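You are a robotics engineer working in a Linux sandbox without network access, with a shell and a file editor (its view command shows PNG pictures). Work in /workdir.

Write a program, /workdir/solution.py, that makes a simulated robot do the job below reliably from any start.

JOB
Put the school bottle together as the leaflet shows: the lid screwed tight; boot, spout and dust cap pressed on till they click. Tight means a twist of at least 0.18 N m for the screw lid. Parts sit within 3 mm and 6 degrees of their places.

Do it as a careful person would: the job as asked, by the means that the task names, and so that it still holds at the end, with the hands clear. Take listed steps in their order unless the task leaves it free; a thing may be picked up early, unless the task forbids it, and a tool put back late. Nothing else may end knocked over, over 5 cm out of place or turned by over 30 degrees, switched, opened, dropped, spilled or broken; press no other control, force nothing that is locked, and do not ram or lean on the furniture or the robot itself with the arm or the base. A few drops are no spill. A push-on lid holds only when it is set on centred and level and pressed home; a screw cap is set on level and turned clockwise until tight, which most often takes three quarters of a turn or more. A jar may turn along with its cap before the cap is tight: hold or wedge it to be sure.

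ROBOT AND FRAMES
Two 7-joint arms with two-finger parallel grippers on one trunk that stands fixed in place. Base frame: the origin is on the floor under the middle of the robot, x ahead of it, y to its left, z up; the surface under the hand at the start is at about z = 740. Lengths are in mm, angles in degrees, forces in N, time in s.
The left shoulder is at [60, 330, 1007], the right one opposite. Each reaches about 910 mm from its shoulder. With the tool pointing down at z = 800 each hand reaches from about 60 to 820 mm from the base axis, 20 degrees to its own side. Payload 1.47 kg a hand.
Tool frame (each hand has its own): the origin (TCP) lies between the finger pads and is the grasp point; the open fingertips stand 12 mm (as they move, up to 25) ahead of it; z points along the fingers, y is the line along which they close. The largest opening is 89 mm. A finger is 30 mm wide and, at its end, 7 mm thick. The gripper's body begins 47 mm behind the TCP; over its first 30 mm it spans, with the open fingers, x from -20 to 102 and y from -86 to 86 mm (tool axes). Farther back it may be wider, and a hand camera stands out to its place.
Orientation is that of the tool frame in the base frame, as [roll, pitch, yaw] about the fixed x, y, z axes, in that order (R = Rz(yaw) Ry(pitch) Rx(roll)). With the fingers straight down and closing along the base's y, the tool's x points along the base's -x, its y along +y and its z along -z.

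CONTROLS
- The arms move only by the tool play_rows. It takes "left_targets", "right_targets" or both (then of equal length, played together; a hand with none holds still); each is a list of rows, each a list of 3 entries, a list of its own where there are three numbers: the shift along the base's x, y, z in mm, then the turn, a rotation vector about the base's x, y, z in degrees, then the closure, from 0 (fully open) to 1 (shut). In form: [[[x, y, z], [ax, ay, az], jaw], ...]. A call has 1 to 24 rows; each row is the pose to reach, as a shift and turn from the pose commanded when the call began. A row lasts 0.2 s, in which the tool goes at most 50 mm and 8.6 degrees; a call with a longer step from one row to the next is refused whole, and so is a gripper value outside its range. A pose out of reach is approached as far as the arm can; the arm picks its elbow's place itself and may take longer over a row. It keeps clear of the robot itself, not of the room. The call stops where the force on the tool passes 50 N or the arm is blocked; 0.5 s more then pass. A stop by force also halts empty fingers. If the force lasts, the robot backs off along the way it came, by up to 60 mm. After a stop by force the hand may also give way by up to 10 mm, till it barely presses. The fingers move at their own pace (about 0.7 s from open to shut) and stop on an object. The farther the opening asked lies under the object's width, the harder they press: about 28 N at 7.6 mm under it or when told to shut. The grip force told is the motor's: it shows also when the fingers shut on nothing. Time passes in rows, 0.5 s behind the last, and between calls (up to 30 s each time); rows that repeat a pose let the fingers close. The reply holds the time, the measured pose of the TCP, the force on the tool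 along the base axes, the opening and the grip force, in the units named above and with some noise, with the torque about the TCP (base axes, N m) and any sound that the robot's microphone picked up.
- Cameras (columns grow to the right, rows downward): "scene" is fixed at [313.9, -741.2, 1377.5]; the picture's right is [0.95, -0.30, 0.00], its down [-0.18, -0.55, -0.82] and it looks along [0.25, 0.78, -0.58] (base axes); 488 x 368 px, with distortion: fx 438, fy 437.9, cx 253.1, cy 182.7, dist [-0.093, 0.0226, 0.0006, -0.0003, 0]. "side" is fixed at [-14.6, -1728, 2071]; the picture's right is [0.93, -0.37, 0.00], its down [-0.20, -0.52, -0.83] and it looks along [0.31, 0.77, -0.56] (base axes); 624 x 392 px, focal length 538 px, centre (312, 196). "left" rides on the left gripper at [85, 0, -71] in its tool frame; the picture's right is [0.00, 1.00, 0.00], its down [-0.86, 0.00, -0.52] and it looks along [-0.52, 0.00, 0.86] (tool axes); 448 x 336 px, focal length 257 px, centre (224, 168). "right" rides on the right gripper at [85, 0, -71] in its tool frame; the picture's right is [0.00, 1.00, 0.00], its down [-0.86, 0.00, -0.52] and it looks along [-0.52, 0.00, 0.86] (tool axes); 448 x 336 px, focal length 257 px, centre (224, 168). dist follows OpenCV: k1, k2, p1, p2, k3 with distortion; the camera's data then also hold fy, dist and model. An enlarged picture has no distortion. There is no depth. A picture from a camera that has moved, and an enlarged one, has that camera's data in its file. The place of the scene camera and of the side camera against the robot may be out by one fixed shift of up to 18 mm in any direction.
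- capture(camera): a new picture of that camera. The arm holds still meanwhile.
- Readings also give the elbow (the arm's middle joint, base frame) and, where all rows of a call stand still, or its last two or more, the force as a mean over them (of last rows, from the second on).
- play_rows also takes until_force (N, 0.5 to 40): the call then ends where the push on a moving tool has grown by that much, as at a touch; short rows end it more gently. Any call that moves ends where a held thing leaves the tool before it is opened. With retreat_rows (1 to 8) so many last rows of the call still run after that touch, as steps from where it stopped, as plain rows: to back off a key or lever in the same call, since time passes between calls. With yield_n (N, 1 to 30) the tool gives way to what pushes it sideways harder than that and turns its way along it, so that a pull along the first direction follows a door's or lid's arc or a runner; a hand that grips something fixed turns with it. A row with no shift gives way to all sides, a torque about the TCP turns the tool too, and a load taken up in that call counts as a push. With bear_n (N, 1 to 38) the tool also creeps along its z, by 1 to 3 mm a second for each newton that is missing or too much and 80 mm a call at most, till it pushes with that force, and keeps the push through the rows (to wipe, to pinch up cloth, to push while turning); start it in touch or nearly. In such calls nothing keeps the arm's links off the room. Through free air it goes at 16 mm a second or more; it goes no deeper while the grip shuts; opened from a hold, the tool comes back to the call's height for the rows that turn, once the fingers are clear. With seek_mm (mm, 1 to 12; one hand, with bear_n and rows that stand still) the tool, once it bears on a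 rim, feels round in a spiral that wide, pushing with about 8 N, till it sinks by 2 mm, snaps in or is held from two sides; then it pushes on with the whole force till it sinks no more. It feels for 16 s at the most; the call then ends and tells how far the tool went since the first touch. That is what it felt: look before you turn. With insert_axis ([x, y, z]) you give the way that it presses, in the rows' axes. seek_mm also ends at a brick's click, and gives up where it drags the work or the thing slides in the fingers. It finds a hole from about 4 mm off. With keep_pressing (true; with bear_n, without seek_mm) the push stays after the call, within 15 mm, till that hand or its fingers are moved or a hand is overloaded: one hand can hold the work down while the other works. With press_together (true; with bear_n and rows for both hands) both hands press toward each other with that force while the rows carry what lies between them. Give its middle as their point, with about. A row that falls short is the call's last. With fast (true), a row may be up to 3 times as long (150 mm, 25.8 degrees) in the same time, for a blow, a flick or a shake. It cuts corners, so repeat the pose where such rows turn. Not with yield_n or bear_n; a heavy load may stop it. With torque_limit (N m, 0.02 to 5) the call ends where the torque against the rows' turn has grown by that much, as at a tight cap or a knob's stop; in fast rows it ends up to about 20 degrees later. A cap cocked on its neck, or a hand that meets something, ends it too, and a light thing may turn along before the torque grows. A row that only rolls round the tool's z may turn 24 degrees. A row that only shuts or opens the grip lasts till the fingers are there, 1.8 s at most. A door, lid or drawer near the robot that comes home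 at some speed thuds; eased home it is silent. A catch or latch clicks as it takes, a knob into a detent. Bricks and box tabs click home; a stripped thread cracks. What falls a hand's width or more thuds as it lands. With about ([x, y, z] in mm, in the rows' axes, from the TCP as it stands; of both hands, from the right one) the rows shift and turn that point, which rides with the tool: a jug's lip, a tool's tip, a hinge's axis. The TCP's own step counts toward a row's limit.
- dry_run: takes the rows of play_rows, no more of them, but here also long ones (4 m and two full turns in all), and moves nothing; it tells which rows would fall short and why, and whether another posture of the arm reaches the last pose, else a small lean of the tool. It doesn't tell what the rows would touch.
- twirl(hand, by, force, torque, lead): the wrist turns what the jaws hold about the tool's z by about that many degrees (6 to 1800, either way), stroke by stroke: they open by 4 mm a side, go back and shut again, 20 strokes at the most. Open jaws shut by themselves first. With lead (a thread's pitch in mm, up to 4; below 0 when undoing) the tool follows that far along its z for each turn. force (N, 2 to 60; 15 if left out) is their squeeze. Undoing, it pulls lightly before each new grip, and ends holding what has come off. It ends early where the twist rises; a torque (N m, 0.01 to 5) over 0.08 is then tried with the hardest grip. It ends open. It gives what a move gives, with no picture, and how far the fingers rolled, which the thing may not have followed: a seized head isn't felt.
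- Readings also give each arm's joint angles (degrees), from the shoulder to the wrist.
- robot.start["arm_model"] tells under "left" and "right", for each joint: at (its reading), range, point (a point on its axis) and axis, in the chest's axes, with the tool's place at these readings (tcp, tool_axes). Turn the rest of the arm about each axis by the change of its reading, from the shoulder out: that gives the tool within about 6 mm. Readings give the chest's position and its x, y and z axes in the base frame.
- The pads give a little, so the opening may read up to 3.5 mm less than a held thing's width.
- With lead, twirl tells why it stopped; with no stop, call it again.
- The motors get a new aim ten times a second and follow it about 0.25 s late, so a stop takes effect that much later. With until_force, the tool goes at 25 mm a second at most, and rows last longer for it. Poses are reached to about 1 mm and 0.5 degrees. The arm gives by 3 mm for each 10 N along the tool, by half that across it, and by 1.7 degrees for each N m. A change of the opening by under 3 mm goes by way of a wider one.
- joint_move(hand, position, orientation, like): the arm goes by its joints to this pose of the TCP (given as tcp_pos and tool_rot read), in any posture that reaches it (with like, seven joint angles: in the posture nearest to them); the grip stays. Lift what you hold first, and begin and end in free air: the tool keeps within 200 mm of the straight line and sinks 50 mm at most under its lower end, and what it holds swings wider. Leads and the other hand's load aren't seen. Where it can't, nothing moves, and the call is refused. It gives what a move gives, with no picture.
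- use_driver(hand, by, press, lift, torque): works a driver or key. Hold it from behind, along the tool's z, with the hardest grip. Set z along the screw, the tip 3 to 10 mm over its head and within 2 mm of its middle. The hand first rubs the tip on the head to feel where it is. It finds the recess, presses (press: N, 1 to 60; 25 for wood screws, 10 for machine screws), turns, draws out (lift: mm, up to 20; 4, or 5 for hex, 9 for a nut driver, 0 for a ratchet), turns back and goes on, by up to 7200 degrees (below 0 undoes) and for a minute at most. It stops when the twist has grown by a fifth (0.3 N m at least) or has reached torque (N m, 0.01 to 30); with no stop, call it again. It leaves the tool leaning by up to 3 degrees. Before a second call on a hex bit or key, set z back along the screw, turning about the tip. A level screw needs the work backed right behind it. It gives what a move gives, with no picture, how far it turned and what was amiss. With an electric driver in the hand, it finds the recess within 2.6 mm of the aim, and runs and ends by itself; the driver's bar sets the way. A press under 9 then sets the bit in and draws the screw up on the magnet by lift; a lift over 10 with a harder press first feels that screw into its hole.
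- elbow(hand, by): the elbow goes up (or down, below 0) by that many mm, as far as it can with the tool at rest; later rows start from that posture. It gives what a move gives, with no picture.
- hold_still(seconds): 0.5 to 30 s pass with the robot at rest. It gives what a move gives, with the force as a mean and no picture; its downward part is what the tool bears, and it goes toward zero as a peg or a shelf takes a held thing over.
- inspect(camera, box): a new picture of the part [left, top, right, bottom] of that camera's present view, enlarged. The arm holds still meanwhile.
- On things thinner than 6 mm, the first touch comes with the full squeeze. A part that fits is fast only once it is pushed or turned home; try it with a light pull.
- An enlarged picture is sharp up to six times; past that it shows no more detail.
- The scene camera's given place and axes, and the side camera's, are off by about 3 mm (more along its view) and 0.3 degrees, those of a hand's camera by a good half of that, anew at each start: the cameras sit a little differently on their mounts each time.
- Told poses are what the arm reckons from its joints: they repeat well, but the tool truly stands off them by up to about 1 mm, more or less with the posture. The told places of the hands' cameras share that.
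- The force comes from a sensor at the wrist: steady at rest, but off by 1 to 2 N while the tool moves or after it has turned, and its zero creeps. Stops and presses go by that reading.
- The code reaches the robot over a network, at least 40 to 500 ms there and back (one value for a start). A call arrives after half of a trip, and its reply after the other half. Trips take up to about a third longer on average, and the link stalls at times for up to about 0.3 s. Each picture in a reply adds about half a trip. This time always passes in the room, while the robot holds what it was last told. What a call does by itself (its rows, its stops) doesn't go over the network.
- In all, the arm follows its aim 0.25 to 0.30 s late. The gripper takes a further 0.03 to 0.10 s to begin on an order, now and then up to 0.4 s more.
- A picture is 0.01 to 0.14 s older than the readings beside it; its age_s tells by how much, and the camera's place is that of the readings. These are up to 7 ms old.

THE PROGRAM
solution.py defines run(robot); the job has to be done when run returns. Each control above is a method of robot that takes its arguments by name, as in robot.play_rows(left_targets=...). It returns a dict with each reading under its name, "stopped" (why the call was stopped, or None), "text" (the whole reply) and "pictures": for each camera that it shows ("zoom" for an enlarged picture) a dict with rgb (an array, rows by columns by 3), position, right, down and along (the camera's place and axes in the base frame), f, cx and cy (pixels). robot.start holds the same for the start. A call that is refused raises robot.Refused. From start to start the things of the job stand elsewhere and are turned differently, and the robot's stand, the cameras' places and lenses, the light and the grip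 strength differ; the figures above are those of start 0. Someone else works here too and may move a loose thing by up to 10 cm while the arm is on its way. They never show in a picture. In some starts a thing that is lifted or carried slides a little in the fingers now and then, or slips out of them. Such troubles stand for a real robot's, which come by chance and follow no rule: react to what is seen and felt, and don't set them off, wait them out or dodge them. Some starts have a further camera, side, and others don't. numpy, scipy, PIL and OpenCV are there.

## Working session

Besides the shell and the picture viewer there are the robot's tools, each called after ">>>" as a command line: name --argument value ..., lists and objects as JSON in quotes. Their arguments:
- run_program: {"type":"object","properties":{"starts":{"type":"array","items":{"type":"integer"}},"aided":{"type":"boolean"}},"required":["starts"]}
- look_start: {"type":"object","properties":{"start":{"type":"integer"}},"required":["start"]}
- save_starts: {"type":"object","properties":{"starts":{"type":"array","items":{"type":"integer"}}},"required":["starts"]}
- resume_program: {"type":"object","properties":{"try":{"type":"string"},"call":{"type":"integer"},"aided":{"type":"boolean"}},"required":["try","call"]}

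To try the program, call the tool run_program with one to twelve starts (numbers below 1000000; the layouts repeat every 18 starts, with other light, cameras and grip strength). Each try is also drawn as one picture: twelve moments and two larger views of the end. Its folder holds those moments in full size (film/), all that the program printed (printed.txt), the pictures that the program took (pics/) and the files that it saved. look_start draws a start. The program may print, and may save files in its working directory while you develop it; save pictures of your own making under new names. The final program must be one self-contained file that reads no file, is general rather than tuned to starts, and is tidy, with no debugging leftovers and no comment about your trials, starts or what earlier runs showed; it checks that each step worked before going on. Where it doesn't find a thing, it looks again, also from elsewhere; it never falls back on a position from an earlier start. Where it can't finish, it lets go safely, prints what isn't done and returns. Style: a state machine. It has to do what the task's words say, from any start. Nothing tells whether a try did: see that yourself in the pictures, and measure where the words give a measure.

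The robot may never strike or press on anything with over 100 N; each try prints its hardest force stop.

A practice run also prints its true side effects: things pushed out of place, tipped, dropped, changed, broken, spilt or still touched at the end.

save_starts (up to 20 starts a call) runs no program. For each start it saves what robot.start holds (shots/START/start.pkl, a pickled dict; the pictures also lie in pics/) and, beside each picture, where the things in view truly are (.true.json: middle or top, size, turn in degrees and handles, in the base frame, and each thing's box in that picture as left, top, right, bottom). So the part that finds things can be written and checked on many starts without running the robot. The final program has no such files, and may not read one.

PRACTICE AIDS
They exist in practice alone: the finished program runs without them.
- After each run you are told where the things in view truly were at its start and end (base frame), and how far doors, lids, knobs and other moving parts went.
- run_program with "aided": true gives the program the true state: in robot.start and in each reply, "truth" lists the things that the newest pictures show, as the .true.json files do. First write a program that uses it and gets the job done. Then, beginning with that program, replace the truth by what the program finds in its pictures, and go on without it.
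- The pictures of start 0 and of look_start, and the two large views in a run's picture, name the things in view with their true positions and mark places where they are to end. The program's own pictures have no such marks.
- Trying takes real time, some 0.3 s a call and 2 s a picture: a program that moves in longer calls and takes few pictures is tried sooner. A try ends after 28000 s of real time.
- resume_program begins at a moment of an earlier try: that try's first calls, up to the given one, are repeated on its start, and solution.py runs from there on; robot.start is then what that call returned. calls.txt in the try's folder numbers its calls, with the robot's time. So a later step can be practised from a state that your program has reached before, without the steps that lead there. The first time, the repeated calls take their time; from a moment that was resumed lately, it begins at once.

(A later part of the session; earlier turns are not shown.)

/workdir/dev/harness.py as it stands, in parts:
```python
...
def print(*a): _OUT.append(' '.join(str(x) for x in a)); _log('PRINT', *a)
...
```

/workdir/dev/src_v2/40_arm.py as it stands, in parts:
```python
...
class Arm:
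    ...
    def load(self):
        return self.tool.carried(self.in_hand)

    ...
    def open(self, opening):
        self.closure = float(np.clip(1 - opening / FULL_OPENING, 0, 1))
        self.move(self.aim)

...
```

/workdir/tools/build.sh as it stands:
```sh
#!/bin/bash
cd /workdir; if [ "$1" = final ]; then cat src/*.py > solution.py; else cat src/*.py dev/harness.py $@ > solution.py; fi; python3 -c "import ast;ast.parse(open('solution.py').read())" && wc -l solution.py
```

>>> run_program --starts '[200,201,202,203,204,205,206,207,208,209,210,211]'

```text
start 200: the program ran to its end; ended at 620 s after 482 calls; force stops 0; side effects: none; picture: runs/041_start200/film.png
truly, at the start (base frame, mm): bottle boot middle [490.0, 66.0, 753.0], turned -67.0 degrees; carry ring middle [400.0, -262.0, 762.0], turned 169.0 degrees; drinking straw middle [706.0, 0.0, 753.0], turned 22.0 degrees; sealing ring middle [487.0, -280.0, 760.0], turned 79.0 degrees; school bottle middle [444.0, -108.0, 813.0], turned 134.0 degrees; screw lid middle [600.0, 28.0, 761.0], turned 132.0 degrees; drinking spout middle [743.0, 108.0, 755.0], turned 179.0 degrees; dust cap middle [612.0, -113.0, 764.0], turned -155.0 degrees; drying stand middle [483.0, -279.0, 770.0], turned -101.0 degrees; plait tassel middle [723.0, 272.0, 754.0], turned -90.0 degrees
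truly, at the end (base frame, mm): bottle boot middle [490.0, 65.0, 753.0], turned -73.0 degrees; carry ring middle [477.0, 67.0, 871.0], turned 176.0 degrees; drinking straw middle [490.0, 66.0, 837.0], turned -159.0 degrees; sealing ring middle [490.0, 66.0, 896.0], turned -176.0 degrees; school bottle middle [490.0, 65.0, 818.0], turned -99.0 degrees; screw lid middle [490.0, 65.0, 897.0], turned 89.0 degrees; drinking spout middle [490.0, 65.0, 924.0], turned 80.0 degrees; dust cap middle [490.0, 65.0, 926.0], turned 25.0 degrees; drying stand middle [482.0, -279.0, 770.0], turned -101.0 degrees
GRASP: the lid is not seen where it was
The lid bears 0.27 N m.
The bottle is put together.

start 201: the program ran to its end; ended at 661 s after 445 calls; force stops 0; side effects: none; picture: runs/041_start201/film.png
truly, at the start (base frame, mm): bottle boot middle [488.0, 103.0, 753.0], turned -91.0 degrees; carry ring middle [489.0, -260.0, 762.0], turned -180.0 degrees; drinking straw middle [481.0, -351.0, 753.0], turned -81.0 degrees; sealing ring middle [578.0, -260.0, 760.0], turned 90.0 degrees; school bottle middle [606.0, -63.0, 813.0], turned 45.0 degrees; screw lid middle [585.0, 34.0, 761.0], turned 174.0 degrees; drinking spout middle [470.0, -110.0, 755.0], turned 7.0 degrees; dust cap middle [555.0, -148.0, 764.0], turned 178.0 degrees; drying stand middle [573.0, -260.0, 770.0], turned -90.0 degrees; bottle leaflet middle [853.0, -112.0, 873.0], turned -94.0 degrees; plait tassel middle [723.0, 272.0, 754.0], turned -90.0 degrees
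truly, at the end (base frame, mm): bottle boot middle [491.0, 101.0, 753.0], turned -82.0 degrees; carry ring middle [477.0, 98.0, 871.0], turned -169.0 degrees; drinking straw middle [491.0, 101.0, 837.0], turned 161.0 degrees; sealing ring middle [491.0, 102.0, 896.0], turned -150.0 degrees; school bottle middle [491.0, 101.0, 818.0], turned -126.0 degrees; screw lid middle [491.0, 101.0, 897.0], turned 23.0 degrees; drinking spout middle [491.0, 101.0, 924.0], turned -133.0 degrees; dust cap middle [491.0, 101.0, 926.0], turned -141.0 degrees
The lid bears 0.37 N m.
The bottle is put together.

start 202: the program ran to its end; ended at 758 s after 504 calls; force stops 0; side effects: none; picture: runs/041_start202/film.png
truly, at the start (base frame, mm): bottle boot middle [472.0, -43.0, 753.0], turned 139.0 degrees; carry ring middle [407.0, -211.0, 762.0], turned -171.0 degrees; drinking straw middle [696.0, -98.0, 753.0], turned 158.0 degrees; sealing ring middle [495.0, -197.0, 760.0], turned 99.0 degrees; school bottle middle [752.0, -250.0, 813.0], turned -86.0 degrees; screw lid middle [638.0, 123.0, 761.0], turned -106.0 degrees; drinking spout middle [605.0, 8.0, 755.0], turned -143.0 degrees; dust cap middle [572.0, -66.0, 764.0], turned 174.0 degrees; drying stand middle [490.0, -197.0, 770.0], turned -81.0 degrees; plait tassel middle [723.0, 322.0, 754.0], turned -90.0 degrees; moon ornament middle [716.0, 400.0, 750.0], turned -90.0 degrees
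truly, at the end (base frame, mm): bottle boot middle [460.0, -20.0, 753.0], turned 139.0 degrees; carry ring middle [446.0, -20.0, 871.0], turned 179.0 degrees; drinking straw middle [633.0, -90.0, 753.0], turned -150.0 degrees; sealing ring middle [495.0, -197.0, 760.0], turned 99.0 degrees; school bottle middle [460.0, -20.0, 818.0], turned 29.0 degrees; screw lid middle [638.0, 123.0, 761.0], turned -106.0 degrees; drinking spout middle [605.0, 8.0, 755.0], turned -143.0 degrees; dust cap middle [570.0, -67.0, 764.0], turned 175.0 degrees
GRASP: stopped in row 5 (right hand): the held thing left the tool
PUT_DOWN: stopped in row 7 (right hand): the held thing left the tool
APPROACH: the right hand does not reach where it should
RECOVER: the right hand does not reach where it should
PLAN: no hand finds room or reach for the straw
PLAN: no hand finds room or reach for the straw
MAKE_ROOM: there is no better place for the bottle
PLAN: no hand finds room or reach for the straw
MAKE_ROOM: there is no better place for the bottle
PLAN: no hand finds room or reach for the straw
MAKE_ROOM: there is no better place for the bottle
PLAN: no hand finds room or reach for the straw
MAKE_ROOM: there is no better place for the bottle
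PLAN: no hand finds room or reach for the straw
MAKE_ROOM: there is no better place for the bottle
PLAN: no hand finds room or reach for the straw
MAKE_ROOM: there is no better place for the bottle
PLAN: no hand finds room or reach for the straw
MAKE_ROOM: there is no better place for the bottle
PLAN: no hand finds room or reach for the straw
MAKE_ROOM: there is no better place for the bottle
Not done: straw, sealing ring, lid, spout, dust cap.

start 203: the program ran to its end; ended at 833 s after 522 calls; force stops 0; side effects: none; picture: runs/041_start203/film.png
truly, at the start (base frame, mm): bottle boot middle [346.0, -198.0, 753.0], turned 107.0 degrees; carry ring middle [452.0, -179.0, 762.0], turned -180.0 degrees; drinking straw middle [339.0, -46.0, 751.0], turned 62.0 degrees; sealing ring middle [541.0, -178.0, 760.0], turned 90.0 degrees; school bottle middle [567.0, 171.0, 813.0], turned 177.0 degrees; screw lid middle [338.0, 63.0, 761.0], turned -39.0 degrees; drinking spout middle [587.0, -41.0, 755.0], turned -49.0 degrees; dust cap middle [413.0, 176.0, 764.0], turned -66.0 degrees; drying stand middle [536.0, -178.0, 770.0], turned -90.0 degrees; plait tassel middle [673.0, 372.0, 754.0], turned -90.0 degrees; bottle leaflet middle [823.0, -12.0, 873.0], turned -87.0 degrees
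truly, at the end (base frame, mm): bottle boot middle [492.0, 48.0, 753.0], turned 153.0 degrees; carry ring middle [505.0, 47.0, 871.0], turned 1.0 degrees; drinking straw middle [492.0, 47.0, 836.0], turned -33.0 degrees; sealing ring middle [492.0, 47.0, 896.0], turned -116.0 degrees; school bottle middle [492.0, 48.0, 818.0], turned -54.0 degrees; screw lid middle [492.0, 48.0, 897.0], turned 61.0 degrees; drinking spout middle [492.0, 48.0, 924.0], turned 79.0 degrees; dust cap middle [492.0, 48.0, 926.0], turned 115.0 degrees; heat knob middle [488.0, -710.0, 749.0], turned -40.0 degrees
CARRY: stopped in row 10 (right hand): the held thing left the tool
The lid bears 0.37 N m.
The bottle is put together.

start 204: the program ran to its end; ended at 666 s after 505 calls; force stops 0; side effects: none; picture: runs/041_start204/film.png
truly, at the start (base frame, mm): bottle boot middle [439.0, 237.0, 753.0], turned 26.0 degrees; carry ring middle [450.0, -145.0, 762.0], turned -175.0 degrees; drinking straw middle [634.0, -119.0, 753.0], turned -130.0 degrees; sealing ring middle [539.0, -137.0, 760.0], turned 95.0 degrees; school bottle middle [433.0, 3.0, 813.0], turned 104.0 degrees; screw lid middle [718.0, 15.0, 761.0], turned 169.0 degrees; drinking spout middle [617.0, 116.0, 755.0], turned 74.0 degrees; dust cap middle [554.0, 87.0, 764.0], turned 176.0 degrees; drying stand middle [534.0, -137.0, 770.0], turned -85.0 degrees; plait tassel middle [723.0, 422.0, 754.0], turned -90.0 degrees; moon ornament middle [716.0, 500.0, 750.0], turned -90.0 degrees; jewellery tray middle [763.0, 455.0, 745.0], turned -90.0 degrees; large head jewel middle [803.0, 415.0, 750.0], turned -90.0 degrees; medium medallion middle [808.0, 500.0, 750.0], turned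 -90.0 degrees
truly, at the end (base frame, mm): bottle boot middle [439.0, 139.0, 753.0], turned 6.0 degrees; carry ring middle [425.0, 139.0, 871.0], turned 180.0 degrees; drinking straw middle [439.0, 139.0, 837.0], turned -32.0 degrees; sealing ring middle [438.0, 139.0, 896.0], turned -146.0 degrees; school bottle middle [439.0, 139.0, 818.0], turned -107.0 degrees; screw lid middle [439.0, 139.0, 897.0], turned 166.0 degrees; drinking spout middle [439.0, 139.0, 924.0], turned -85.0 degrees; dust cap middle [439.0, 139.0, 926.0], turned 176.0 degrees; heat knob middle [538.0, -660.0, 749.0], turned -40.0 degrees
GRASP: the lid is not seen where it was
The lid bears 0.38 N m.
The bottle is put together.

start 205: the program ran to its end; ended at 902 s after 599 calls; force stops 0; side effects: none; picture: runs/041_start205/film.png
truly, at the start (base frame, mm): bottle boot middle [492.0, 42.0, 753.0], turned 83.0 degrees; carry ring middle [434.0, -107.0, 762.0], turned 174.0 degrees; drinking straw middle [608.0, 33.0, 753.0], turned -144.0 degrees; sealing ring middle [523.0, -116.0, 760.0], turned 84.0 degrees; school bottle middle [671.0, 237.0, 813.0], turned 154.0 degrees; screw lid middle [682.0, -73.0, 761.0], turned -71.0 degrees; drinking spout middle [531.0, 197.0, 755.0], turned 2.0 degrees; dust cap middle [361.0, 50.0, 764.0], turned -52.0 degrees; drying stand middle [518.0, -115.0, 770.0], turned -96.0 degrees
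truly, at the end (base frame, mm): bottle boot middle [410.0, 171.0, 753.0], turned -136.0 degrees; carry ring middle [423.0, 167.0, 871.0], turned -18.0 degrees; drinking straw middle [410.0, 170.0, 837.0], turned 39.0 degrees; sealing ring middle [410.0, 170.0, 896.0], turned -171.0 degrees; school bottle middle [410.0, 171.0, 818.0], turned -92.0 degrees; screw lid middle [410.0, 171.0, 897.0], turned 149.0 degrees; drinking spout middle [410.0, 171.0, 924.0], turned -159.0 degrees; dust cap middle [410.0, 171.0, 926.0], turned -32.0 degrees; heat knob middle [488.0, -660.0, 749.0], turned -40.0 degrees
GRASP: the bottle has slipped
CARRY: the bottle has slipped
The lid bears 0.28 N m.
CARRY: stopped in row 13 (right hand): the held thing left the tool
The bottle is put together.

start 206: the program ran to its end; ended at 1254 s after 909 calls; force stops 0; side effects: none; picture: runs/041_start206/film.png
truly, at the start (base frame, mm): bottle boot middle [478.0, 146.0, 753.0], turned -139.0 degrees; carry ring middle [474.0, -141.0, 762.0], turned -166.0 degrees; drinking straw middle [628.0, -153.0, 763.0], turned 50.0 degrees; sealing ring middle [560.0, -119.0, 760.0], turned 105.0 degrees; school bottle middle [494.0, -4.0, 813.0], turned -87.0 degrees; screw lid middle [586.0, 87.0, 761.0], turned 155.0 degrees; drinking spout middle [360.0, 3.0, 755.0], turned -51.0 degrees; dust cap middle [671.0, 53.0, 764.0], turned 119.0 degrees; drying stand middle [555.0, -120.0, 770.0], turned -76.0 degrees; plait tassel middle [673.0, 422.0, 754.0], turned -90.0 degrees; moon ornament middle [666.0, 500.0, 750.0], turned -90.0 degrees; jewellery tray middle [713.0, 455.0, 745.0], turned -90.0 degrees; large head jewel middle [753.0, 415.0, 750.0],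 turned -90.0 degrees
truly, at the end (base frame, mm): bottle boot middle [526.0, 24.0, 772.0], turned -179.0 degrees; carry ring middle [514.0, -95.0, 770.0], turned -180.0 degrees; drinking straw middle [526.0, -59.0, 773.0], turned -180.0 degrees; sealing ring middle [527.0, -119.0, 773.0], turned -180.0 degrees; school bottle middle [526.0, -41.0, 773.0], turned 1.0 degrees; screw lid middle [527.0, -120.0, 773.0], turned 1.0 degrees; drinking spout middle [486.0, -194.0, 751.0], turned 126.0 degrees; dust cap middle [671.0, 53.0, 764.0], turned 119.0 degrees; heat knob middle [488.0, -660.0, 749.0], turned -40.0 degrees
The lid bears 0.60 N m.
CARRY: stopped in row 13 (left hand): the held thing left the tool
PLAN: no hand finds room or reach for the spout
FIND_STACK: the parts that are put together are not seen standing
SURVEY: the right hand does not reach where it should
FIND_STACK: the parts that are put together are not seen standing
SURVEY: the right hand does not reach where it should
FIND_STACK: the parts that are put together are not seen standing
SURVEY: the right hand does not reach where it should
FIND_STACK: the parts that are put together are not seen standing
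SURVEY: the right hand does not reach where it should
RECOVER: the right hand does not reach where it should
RECOVER: the right hand does not reach where it should
RECOVER: the right hand does not reach where it should
RECOVER: the right hand does not reach where it should
RECOVER: the right hand does not reach where it should
RECOVER: the right hand does not reach where it should
RECOVER: the right hand does not reach where it should
RECOVER: the right hand does not reach where it should
RECOVER: the right hand does not reach where it should
RECOVER: the right hand does not reach where it should
LET_GO: the right hand does not reach where it should
Not done: spout, dust cap.

start 207: the program ran to its end; ended at 647 s after 484 calls; force stops 0; side effects: none; picture: runs/041_start207/film.png
truly, at the start (base frame, mm): bottle boot middle [626.0, -70.0, 753.0], turned 135.0 degrees; carry ring middle [486.0, -201.0, 762.0], turned 180.0 degrees; drinking straw middle [419.0, -270.0, 753.0], turned 65.0 degrees; sealing ring middle [575.0, -201.0, 760.0], turned 90.0 degrees; school bottle middle [513.0, -94.0, 813.0], turned -152.0 degrees; screw lid middle [430.0, -40.0, 761.0], turned -2.0 degrees; drinking spout middle [480.0, 50.0, 755.0], turned -135.0 degrees; dust cap middle [483.0, 128.0, 764.0], turned -43.0 degrees; drying stand middle [570.0, -201.0, 770.0], turned -90.0 degrees
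truly, at the end (base frame, mm): bottle boot middle [591.0, 2.0, 753.0], turned -108.0 degrees; carry ring middle [576.0, 3.0, 871.0], turned 177.0 degrees; drinking straw middle [591.0, 2.0, 836.0], turned 152.0 degrees; sealing ring middle [590.0, 2.0, 896.0], turned 175.0 degrees; school bottle middle [591.0, 2.0, 818.0], turned 124.0 degrees; screw lid middle [591.0, 2.0, 897.0], turned 141.0 degrees; drinking spout middle [591.0, 2.0, 924.0], turned -85.0 degrees; dust cap middle [591.0, 2.0, 926.0], turned -75.0 degrees
The lid bears 0.48 N m.
The bottle is put together.

start 208: the program ran to its end; ended at 815 s after 485 calls; force stops 0; side effects: none; picture: runs/041_start208/film.png
truly, at the start (base frame, mm): bottle boot middle [551.0, 87.0, 753.0], turned 147.0 degrees; carry ring middle [423.0, -40.0, 762.0], turned -175.0 degrees; drinking straw middle [689.0, -118.0, 753.0], turned 41.0 degrees; sealing ring middle [512.0, -33.0, 760.0], turned 95.0 degrees; school bottle middle [693.0, 69.0, 813.0], turned 131.0 degrees; screw lid middle [707.0, 202.0, 761.0], turned -133.0 degrees; drinking spout middle [496.0, 163.0, 755.0], turned 81.0 degrees; dust cap middle [408.0, 93.0, 764.0], turned 32.0 degrees; drying stand middle [507.0, -33.0, 770.0], turned -85.0 degrees; plait tassel middle [723.0, 472.0, 754.0], turned -90.0 degrees; bottle leaflet middle [898.0, 81.0, 873.0], turned -94.0 degrees
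truly, at the end (base frame, mm): bottle boot middle [553.0, 86.0, 753.0], turned 157.0 degrees; carry ring middle [540.0, 84.0, 871.0], turned -167.0 degrees; drinking straw middle [554.0, 86.0, 837.0], turned 141.0 degrees; sealing ring middle [554.0, 87.0, 896.0], turned 153.0 degrees; school bottle middle [553.0, 86.0, 818.0], turned 136.0 degrees; screw lid middle [553.0, 86.0, 897.0], turned -148.0 degrees; drinking spout middle [553.0, 86.0, 924.0], turned -108.0 degrees; dust cap middle [553.0, 86.0, 926.0], turned 11.0 degrees; heat knob middle [538.0, -610.0, 749.0], turned -40.0 degrees
The lid bears 0.42 N m.
The bottle is put together.

start 209: the program ran to its end; ended at 659 s after 513 calls; force stops 0; side effects: none; picture: runs/041_start209/film.png
truly, at the start (base frame, mm): bottle boot middle [522.0, 64.0, 753.0], turned 153.0 degrees; carry ring middle [507.0, -174.0, 762.0], turned 172.0 degrees; drinking straw middle [394.0, -126.0, 753.0], turned 16.0 degrees; sealing ring middle [595.0, -186.0, 760.0], turned 82.0 degrees; school bottle middle [643.0, -45.0, 813.0], turned 102.0 degrees; screw lid middle [431.0, 48.0, 761.0], turned -16.0 degrees; drinking spout middle [470.0, 191.0, 755.0], turned -177.0 degrees; dust cap middle [615.0, 156.0, 764.0], turned 10.0 degrees; plait tassel middle [723.0, 372.0, 754.0], turned -90.0 degrees; drying stand middle [590.0, -185.0, 770.0], turned -98.0 degrees; moon ornament middle [716.0, 450.0, 750.0], turned -90.0 degrees; jewellery tray middle [763.0, 405.0, 745.0], turned -90.0 degrees; large head jewel middle [803.0, 365.0, 750.0], turned -90.0 degrees
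truly, at the end (base frame, mm): bottle boot middle [510.0, -52.0, 753.0], turned 168.0 degrees; carry ring middle [495.0, -50.0, 871.0], turned 172.0 degrees; drinking straw middle [509.0, -52.0, 837.0], turned 134.0 degrees; sealing ring middle [509.0, -52.0, 896.0], turned -170.0 degrees; school bottle middle [510.0, -52.0, 818.0], turned 69.0 degrees; screw lid middle [510.0, -52.0, 897.0], turned -39.0 degrees; drinking spout middle [510.0, -52.0, 924.0], turned 153.0 degrees; dust cap middle [510.0, -52.0, 926.0], turned -130.0 degrees
GRASP: the boot is not seen where it was
The lid bears 0.32 N m.
The bottle is put together.

start 210: the program ran to its end; ended at 707 s after 554 calls; force stops 1, the hardest at 50 N; side effects: none; picture: runs/041_start210/film.png
truly, at the start (base frame, mm): bottle boot middle [550.0, 201.0, 753.0], turned 167.0 degrees; carry ring middle [426.0, -136.0, 762.0], turned -158.0 degrees; drinking straw middle [724.0, 42.0, 753.0], turned 0.0 degrees; sealing ring middle [509.0, -102.0, 760.0], turned 112.0 degrees; school bottle middle [557.0, 30.0, 813.0], turned -100.0 degrees; screw lid middle [422.0, 178.0, 761.0], turned -180.0 degrees; drinking spout middle [461.0, 94.0, 755.0], turned 29.0 degrees; dust cap middle [684.0, 184.0, 764.0], turned 104.0 degrees; drying stand middle [504.0, -104.0, 770.0], turned -68.0 degrees
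truly, at the end (base frame, mm): bottle boot middle [421.0, -7.0, 753.0], turned 34.0 degrees; carry ring middle [407.0, -4.0, 871.0], turned 171.0 degrees; drinking straw middle [421.0, -7.0, 837.0], turned 32.0 degrees; sealing ring middle [421.0, -7.0, 896.0], turned -148.0 degrees; school bottle middle [421.0, -7.0, 818.0], turned -112.0 degrees; screw lid middle [421.0, -7.0, 897.0], turned -31.0 degrees; drinking spout middle [421.0, -7.0, 924.0], turned 10.0 degrees; dust cap middle [421.0, -7.0, 926.0], turned 13.0 degrees; heat knob middle [538.0, -660.0, 749.0], turned -40.0 degrees
GRASP: the lid has slipped
The lid bears 0.28 N m.
CARRY: stopped in row 13 (left hand): the force on the tool passed its limit at 50 N (the readings are from after the stop)
The bottle is put together.

start 211: the program ran to its end; ended at 666 s after 505 calls; force stops 0; side effects: none; picture: runs/041_start211/film.png
truly, at the start (base frame, mm): bottle boot middle [623.0, -68.0, 753.0], turned 98.0 degrees; carry ring middle [476.0, -222.0, 762.0], turned -166.0 degrees; drinking straw middle [385.0, -111.0, 753.0], turned -51.0 degrees; sealing ring middle [563.0, -200.0, 760.0], turned 104.0 degrees; school bottle middle [582.0, 47.0, 813.0], turned 84.0 degrees; screw lid middle [441.0, 39.0, 761.0], turned -161.0 degrees; drinking spout middle [362.0, 138.0, 755.0], turned 121.0 degrees; dust cap middle [337.0, 28.0, 764.0], turned 110.0 degrees; drying stand middle [558.0, -202.0, 770.0], turned -76.0 degrees; plait tassel middle [673.0, 322.0, 754.0], turned -90.0 degrees; moon ornament middle [666.0, 400.0, 750.0], turned -90.0 degrees
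truly, at the end (base frame, mm): bottle boot middle [509.0, -70.0, 753.0], turned -131.0 degrees; carry ring middle [521.0, -68.0, 871.0], turned 4.0 degrees; drinking straw middle [509.0, -70.0, 837.0], turned -98.0 degrees; sealing ring middle [509.0, -70.0, 896.0], turned -137.0 degrees; school bottle middle [509.0, -70.0, 818.0], turned 4.0 degrees; screw lid middle [509.0, -70.0, 897.0], turned -102.0 degrees; drinking spout middle [509.0, -70.0, 924.0], turned 91.0 degrees; dust cap middle [509.0, -70.0, 926.0], turned 50.0 degrees
APPROACH: the straw is not seen where it was
The lid bears 0.32 N m.
The bottle is put together.
```

View /workdir/runs/041_start206/film.png

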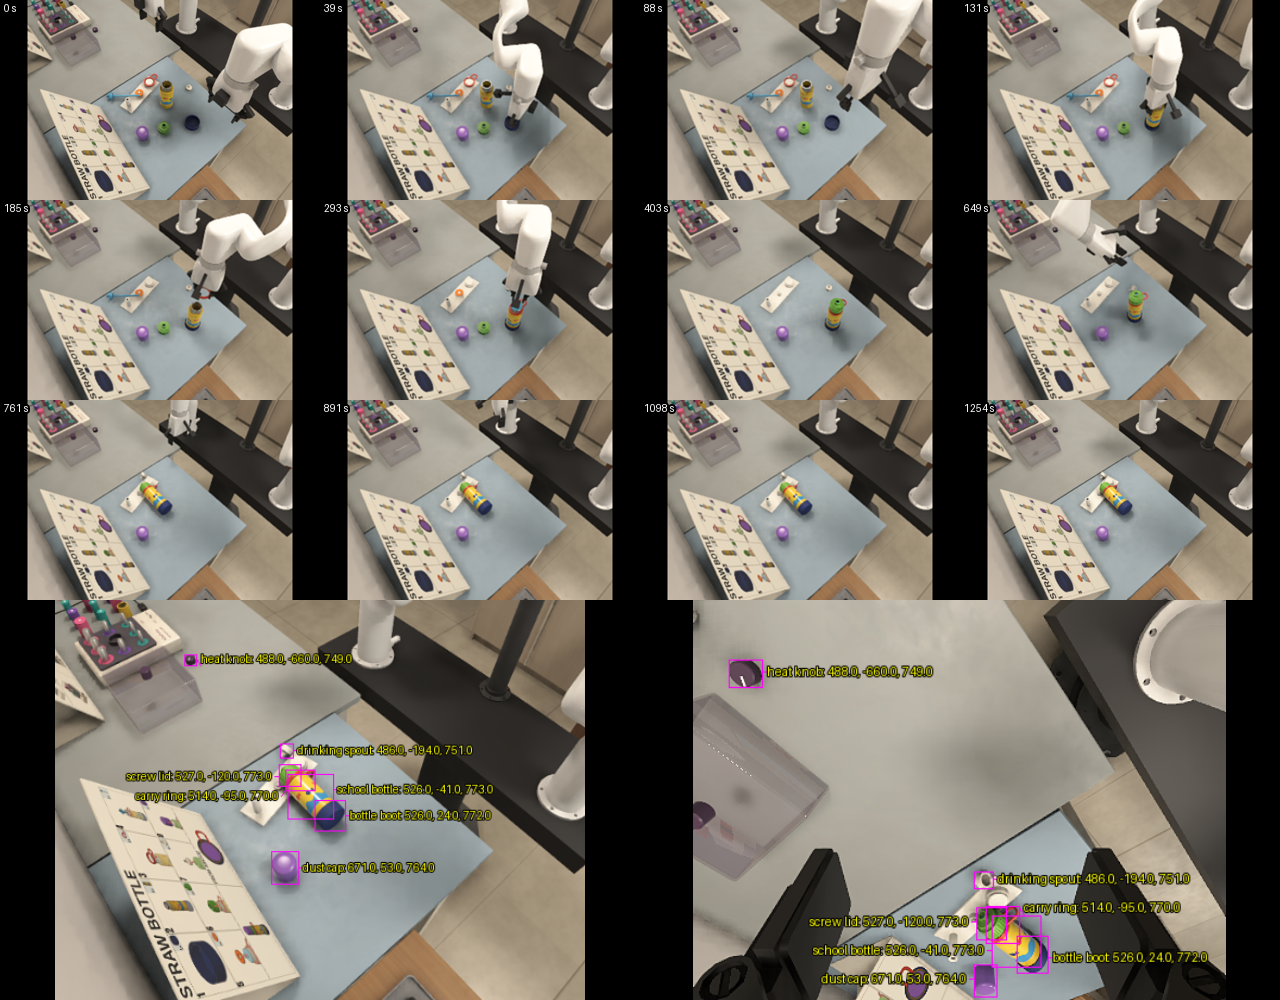

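```bash
cd /workdir && ls runs/041_start206 runs/041_start206/film; ls runs/041_start206/pics | wc -l; ls runs/041_start206/pics | tail -5; head -5 runs/041_start206/calls.txt | cut -c1-300; grep -n -i -E "stop|left the" runs/041_start206/calls.txt | cut -c1-200 | head; cat dev/harness.py | head -120
```

```text
runs/041_start206:
calls.txt
film
film.png
pics
printed.txt
solution.py

runs/041_start206/film:
00_0s.png
01_39s.png
02_88s.png
03_131s.png
04_185s.png
05_293s.png
06_403s.png
07_649s.png
08_761s.png
09_891s.png
10_1098s.png
11_1254s.png
432
893_right.png
894_zoom.json
894_zoom.png
895_zoom.json
895_zoom.png
1 3.4 s play_rows
2 5.0 s elbow
3 5.8 s play_rows
4 10.7 s play_rows
5 14.1 s play_rows


# ======== development harness
import pickle as _pk, time as _tm, traceback as _tb
np.set_printoptions(precision=1, suppress=True, linewidth=220)
_LOG = []; _FITS = []; _T = {}; _N = [0, 0]; _SEEN = {}
_NAMES = {'boot': 'bottle boot', 'lid': 'screw lid', 'spout': 'drinking spout', 'straw': 'drinking straw', 'bottle': 'school bottle', "bottle's mouth": 'school bottle', "straw's flange": 'drinking straw', "bottle's body": 'school bottle'}
def _log(*a): _LOG.append(' '.join(str(x) for x in a))
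_call0 = Link.call
def _call(self, control, **kw):
    b = dict(self.readings); r = _call0(self, control, **kw); _N[0] += 1
    if control == 'hold_still':
        d = max(np.abs(wrap(np.subtract(r[k], b[k]))).max() for k in ('left_tcp_pos', 'right_tcp_pos', 'left_tool_rot', 'right_tool_rot'))
        if d > 0.45: _log(f"    #{_N[0]} settled by {d:.1f}")
        return r
    if control in ('capture', 'inspect'):
        _N[1] += 1
        for p in r['pictures'].values(): p['n'] = _N[0]
        for t in r.get('truth', ()):
            if 'centre' not in t: continue
            _T[t['name']] = t
        return r
    side = kw.get('hand') or ('left' if 'left_targets' in kw else 'right')
    extra = [x[:200] for x in r['text'].split('\n') if not x.startswith(('left_', 'left j', 'right_', 'right j', 'chest', 'clock'))]
    _log(f"    #{_N[0]} t{r['clock']} {side[0]} {control[:5]}{len(kw.get(side + '_targets', ()))}", r[side + '_tcp_pos'], r[side + '_tool_rot'], 'w', r[side + '_width'], 'g', r[side + '_grip_force'], 'F', r[side + '_contact_force'], 'Tz', r[side + '_ft_torque'][2], 'q', [int(q) for q in r[side + '_joint angles']], *(['!!'] + extra if extra else []))
    return r
Link.call = _call
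_view0 = View.__init__
def _view(self, picture, *a):
    _view0(self, picture, *a); self.picture = picture
View.__init__ = _view
_fit0 = fit_outline
def fit_outline(views, shape, pose_of, spreads, *a, **kw):
    f = _fit0(views, shape, pose_of, spreads, *a, **kw); t = _T.get(_NAMES.get(shape.name, shape.name)); err = ''
    if t:
        full = {BODY: BOTTLE, MOUTH: BOTTLE, FLANGE: STRAW}.get(shape, shape); c = np.array(t['centre'])
        if shape is RING: c = c - 14 * bearing(t['yaw'])
        err = f"err {f.pose.point(full.middle) - c} true tilt {t['tilt']}"
    _log(f"  fit{len(_FITS)} #{_N[0]} {shape.name} q{f.quality:.2f} n{f.count} at {f.pose.point(shape.middle)} tilt {f.pose.tilt:.1f} d {f.values}", err)
    _FITS.append(([(v.picture, v.tint, v.position, v.axes, np.packbits(v.hidden)) for v in views], shape.name, vars(pose_of(np.zeros(len(spreads)))), vars(f.pose), spreads, f.quality, t))
    return f
def _wrap(name):
    f0 = getattr(Job, name)
    def f(self):
        _log(name.upper(), STEPS[min(self.finished, 7)].part.name, self.arm.side, f"#{_N[0]} t{self.link.readings['clock']}")
        return f0(self)
    setattr(Job, name, f)
for _s in State:
    if _s is not State.END: _wrap(_s.name.lower())
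_print = print; _OUT = []
def print(*a): _OUT.append(' '.join(str(x) for x in a)); _log('PRINT', *a)
def _finish():
    import collections
    _print('; '.join(f"{k[:90]}{' x%d' % n if n > 1 else ''}" for k, n in collections.Counter(_OUT).items()))
    open('log.txt', 'w').write('\n'.join(_LOG) + '\n'); _pk.dump(_FITS, open('fits.pkl', 'wb'))
def run(robot):
    try: Job(robot).run()
    except Exception: _log(_tb.format_exc()); _print(_tb.format_exc()[-250:])
    _finish()
```

```bash
cd /workdir && awk '$2>540 && $2<775' runs/041_start206/calls.txt | awk '{printf "%s:%s:%s ", $1,$2,substr($4,1,4)}'; echo; cat tools/mont.py; cat tools/pics.sh; cat runs/041_start206/pics/894_zoom.json
```

```text
392:543.1:play 393:544.6:play 394:545.7:hold 395:545.8:insp 396:549.5:play 397:550.9:elbo 398:552.0:hold 399:552.1:insp 400:554.9:play 401:556.2:play 402:561.0:play 403:563.1:play 404:564.2:hold 405:564.3:capt 406:564.8:insp 407:570.1:play 408:571.1:elbo 409:572.0:play 410:575.0:play 411:576.5:play 412:577.6:hold 413:577.7:insp 414:582.7:play 415:584.5:play 416:585.4:play 417:589.4:play 418:590.3:play 419:591.2:play 420:592.2:play 421:594.5:play 422:598.8:play 423:601.5:play 424:602.8:play 425:607.4:play 426:609.0:play 427:610.2:hold 428:610.3:insp 429:612.1:play 430:615.9:play 431:617.0:hold 432:617.2:insp 433:618.2:play 434:619.0:play 435:620.5:play 436:622.2:play 437:625.3:play 438:626.1:play 439:627.0:play 440:627.9:play 441:628.8:play 442:629.6:play 443:630.5:play 444:631.4:play 445:632.2:play 446:633.1:play 447:634.0:play 448:634.8:play 449:635.7:play 450:636.6:play 451:637.6:play 452:639.3:play 453:640.9:play 454:642.4:play 455:647.2:play 456:648.7:play 457:650.2:play 458:651.3:hold 459:651.4:insp 460:653.8:play 461:655.2:play 462:656.5:play 463:658.0:play 464:659.1:hold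 465:659.2:insp 466:660.2:play 467:663.2:play 468:664.4:hold 469:664.5:insp 470:665.6:play 471:666.7:play 472:668.4:play 473:672.7:play 474:673.9:hold 475:674.0:insp 476:679.1:play 477:683.2:play 478:684.3:hold 479:684.5:insp 480:687.0:play 481:687.9:play 482:688.8:play 483:689.6:play 484:690.5:play 485:691.4:play 486:692.2:play 487:693.1:play 488:694.0:play 489:694.9:play 490:695.7:play 491:696.6:play 492:697.5:play 493:698.3:play 494:699.2:play 495:700.1:play 496:700.9:play 497:701.8:play 498:702.7:play 499:703.5:play 500:704.4:play 501:705.3:play 502:706.1:play 503:707.2:play 504:708.9:play 505:713.1:play 506:714.2:hold 507:714.4:insp 508:715.7:play 509:716.8:hold 510:716.9:insp 511:721.5:play 512:722.6:hold 513:722.7:capt 514:723.1:insp 515:723.4:insp 516:723.7:insp 517:724.1:insp 518:724.4:insp 519:725.9:play 520:727.0:hold 521:727.1:capt 522:727.5:insp 523:727.8:insp 524:728.1:insp 525:728.5:insp 526:728.8:insp 527:730.0:play 528:731.1:hold 529:731.3:capt 530:731.7:insp 531:732.0:insp 532:732.4:insp 533:732.7:insp 534:736.0:play 535:737.2:elbo 536:738.0:play 537:740.5:play 538:741.6:hold 539:741.8:capt 540:742.2:insp 541:745.3:play 542:746.5:play 543:749.0:play 544:750.1:hold 545:750.2:capt 546:750.9:insp 547:754.2:play 548:755.5:play 549:756.6:hold 550:756.7:insp 551:760.6:play 552:761.7:elbo 553:762.8:hold 554:763.0:insp 555:766.2:play 556:767.5:play 557:772.3:play 558:774.8:play 
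import sys
from PIL import Image, ImageDraw
def mont(out, files, cols=3, scale=1.0):
    ims=[Image.open(f).convert('RGB') for f in files]
    ims=[i.resize((int(i.width*scale),int(i.height*scale)),Image.LANCZOS) for i in ims]
    w=max(i.width for i in ims);h=max(i.height for i in ims)
    rows=(len(ims)+cols-1)//cols
    M=Image.new('RGB',(w*cols,h*rows))
    for k,i in enumerate(ims):
        M.paste(i,((k%cols)*w,(k//cols)*h))
        ImageDraw.Draw(M).text(((k%cols)*w+3,(k//cols)*h+3),'/'.join(files[k].split('/')[-3:]).replace('pics/',''),fill=(255,0,0))
    M.save(out)
if __name__=='__main__':
    mont(sys.argv[1], sys.argv[4:], int(sys.argv[2]), float(sys.argv[3]))
#!/bin/bash
# pics.sh run from to pattern cols scale
cd /workdir; rm -f view/a.png; d=$(ls -d runs/$1* | head -1)
python3 tools/mont.py view/a.png ${5:-4} ${6:-1.0} $(ls $d/pics/*.png | grep -E "${4:-.}" | awk -F/ -v a=$2 -v b=$3 '{n=$4+0; if(n>=a&&n<=b)print}')
{"position": [518.9, -144.7, 1171.5], "right": [1.0, 0.0025, 0.0044], "down": [-0.0001, -0.858, 0.5136], "along": [0.0051, -0.5137, -0.858], "f": 1281.4, "cx": 1115.0, "cy": 275.0, "age_s": 0.124}
```

```bash
cd /workdir && tools/pics.sh 041_start206 428 513 . 4 0.8
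```

```text
(no output)
```

View /workdir/view/a.png

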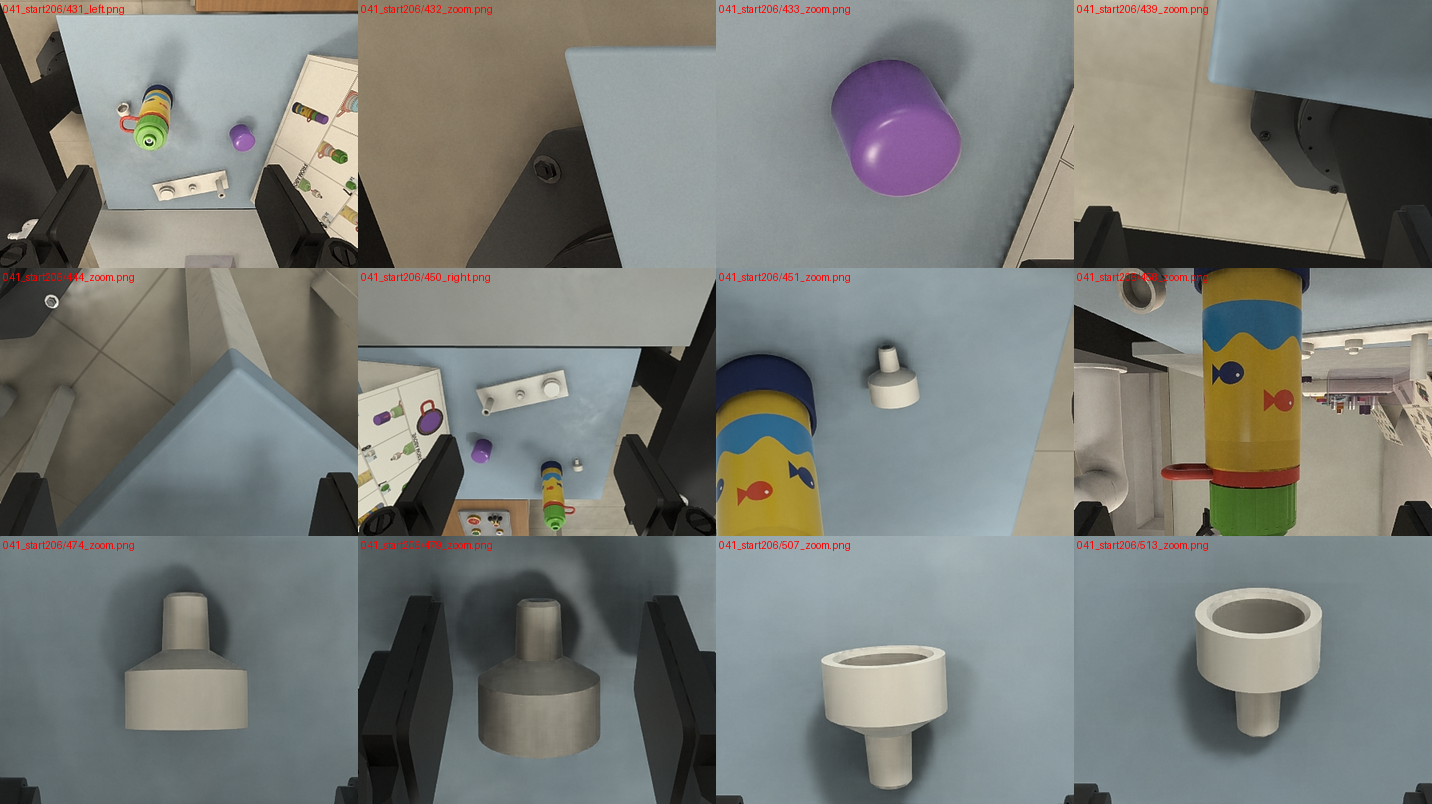

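```bash
cd /workdir && tools/pics.sh 041_start206 514 585 . 4 0.8; for i in $(ls runs/041_start206/pics/*.json | awk -F/ '{n=$4+0; if(n>=505&&n<=580)print}'); do echo -n "$(basename $i) "; python3 -c "
import json,sys,numpy as np
d=json.load(open('$i'));R=np.column_stack([d['right'],d['down'],d['along']]);C=np.array([[0.0, -0.8555, -0.5178], [1.0, 0.0, 0.0], [0.0, -0.5178, 0.8555]]);T=R@C.T;np.set_printoptions(precision=2,suppress=True);print(np.array(d['position'])-T@[85,0,-71],'x',T[:,0],'z',T[:,2])"; done
```

```text
507_zoom.json [468.87 -71.53 818.98] x [-0.54  0.45  0.71] z [-0.54  0.46 -0.71]
513_zoom.json [459.38 -64.48 829.04] x [-0.7   0.52  0.49] z [-0.39  0.28 -0.87]
517_zoom.json [434.21 -45.5  768.75] x [-0.7   0.52  0.49] z [-0.39  0.28 -0.87]
523_zoom.json [ 553.45   62.16 1006.38] x [-0.98  0.17  0.  ] z [-0.  0. -1.]
528_zoom.json [509.69  49.66 954.77] x [ 0.    0.01 -1.  ] z [0.01 1.   0.01]
556_zoom.json [509.16  69.59 994.93] x [0.99 0.17 0.  ] z [ 0.    0.01 -1.  ]
559_zoom.json [440.58  57.16 994.23] x [0.99 0.17 0.  ] z [ 0.    0.01 -1.  ]
563_right.json [ 533.98   23.05 1067.74] x [-0. -1.  0.] z [ 0. -0. -1.]
564_zoom.json [ 533.97   23.05 1067.74] x [-0. -1.  0.] z [ 0. -0. -1.]
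565_zoom.json [ 533.97   23.05 1067.74] x [-0. -1.  0.] z [ 0. -0. -1.]
566_zoom.json [ 533.97   23.05 1067.74] x [-0. -1.  0.] z [ 0. -0. -1.]
567_zoom.json [ 533.97   23.05 1067.74] x [-0. -1.  0.] z [ 0. -0. -1.]
568_zoom.json [ 533.97   23.05 1067.74] x [-0. -1.  0.] z [ 0. -0. -1.]
571_right.json [ 458.87  -20.25 1067.44] x [-0. -1.  0.] z [ 0. -0. -1.]
572_zoom.json [ 458.77  -20.25 1067.44] x [-0. -1.  0.] z [ 0. -0. -1.]
573_zoom.json [ 458.77  -20.24 1067.55] x [-0. -1.  0.] z [ 0. -0. -1.]
574_zoom.json [ 458.77  -20.25 1067.54] x [-0. -1.  0.] z [ 0. -0. -1.]
575_zoom.json [ 458.77  -20.24 1067.55] x [-0. -1.  0.] z [ 0. -0. -1.]
576_zoom.json [ 458.77  -20.25 1067.54] x [-0. -1.  0.] z [ 0. -0. -1.]
579_right.json [ 517.84  -62.21 1067.34] x [-0.17 -0.99  0.  ] z [ 0. -0. -1.]
580_zoom.json [ 517.83  -62.21 1067.34] x [-0.17 -0.99  0.  ] z [ 0. -0. -1.]
```

View /workdir/view/a.png

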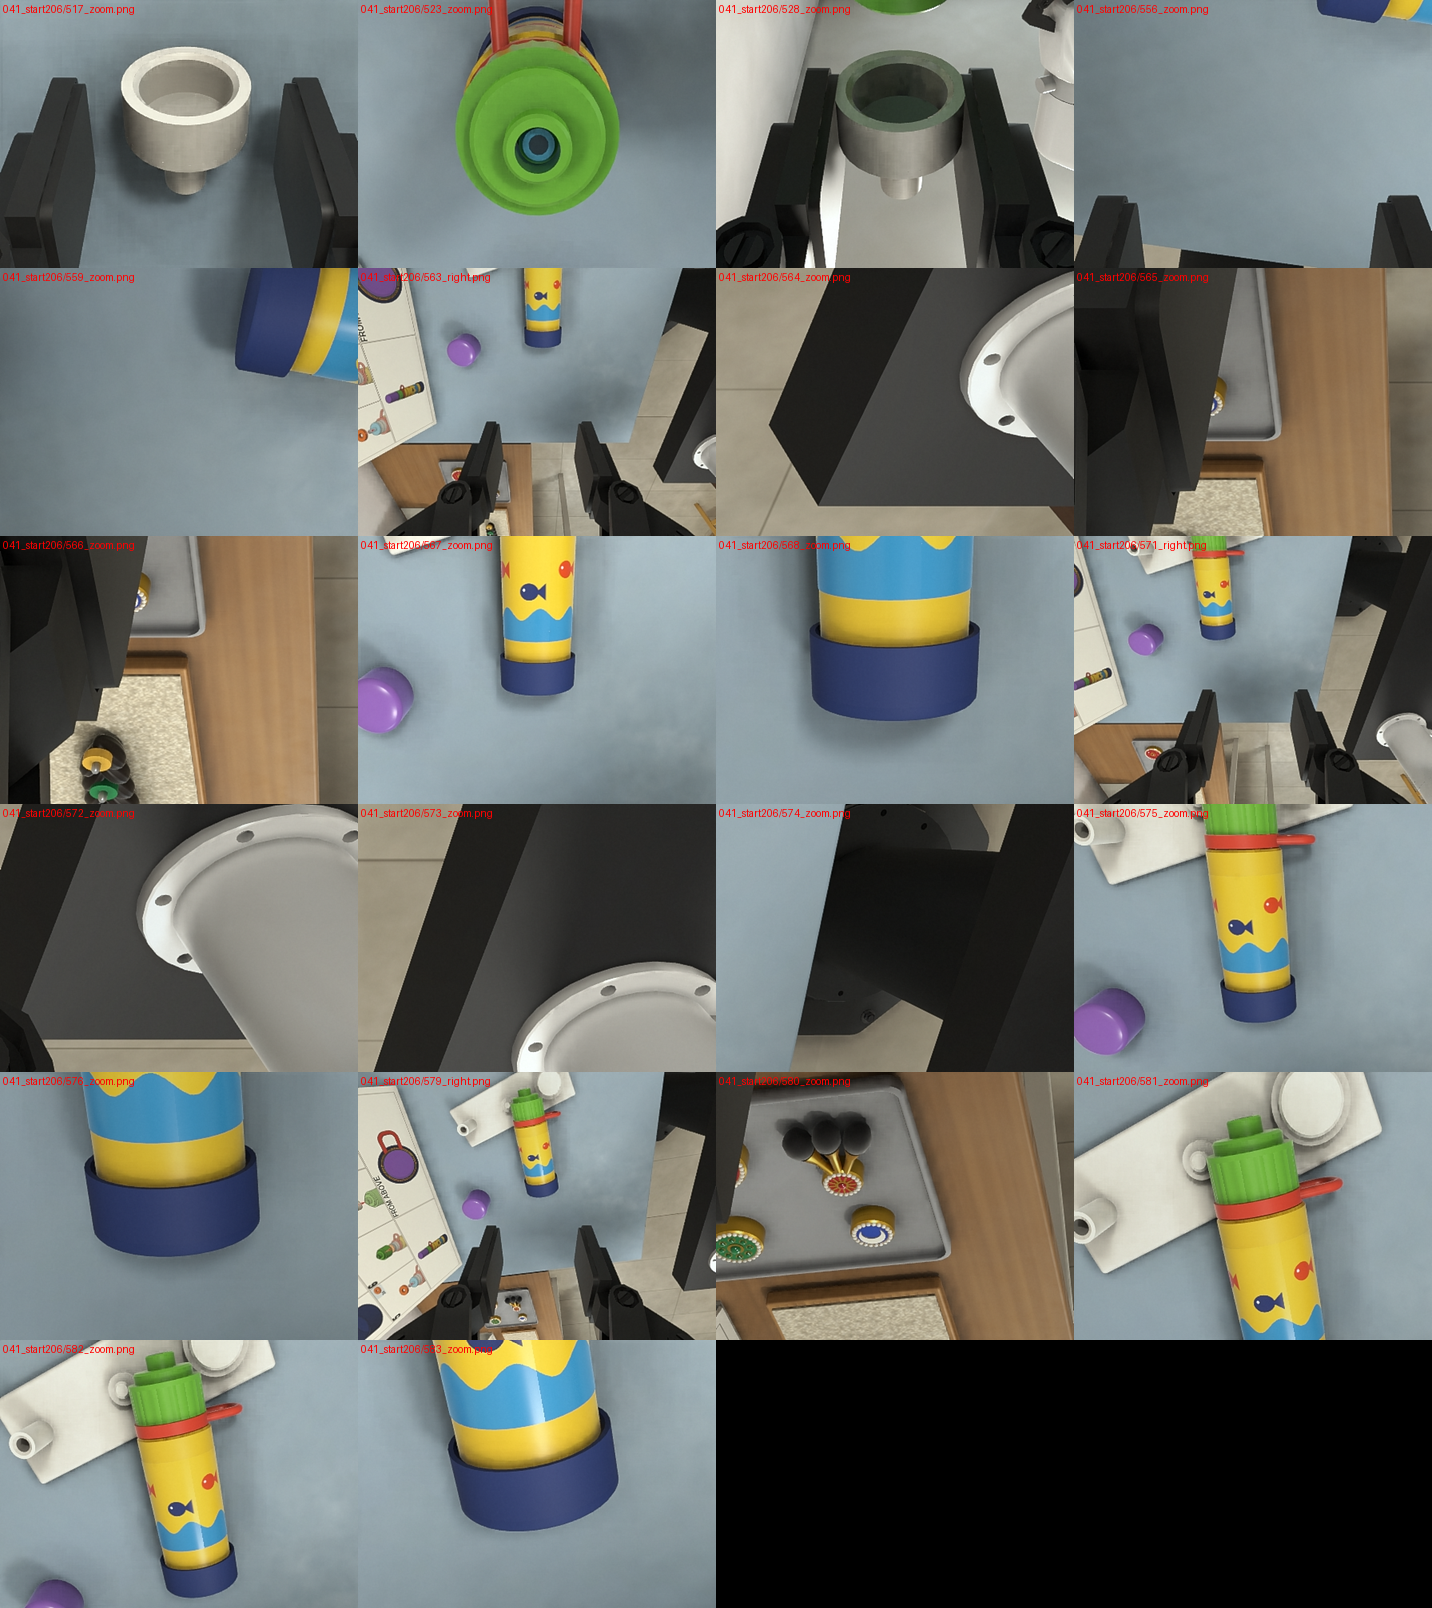

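```bash
cd /workdir && cp solution.py dev/final_v2.py && tools/build.sh
```

```text
1911 solution.py
```

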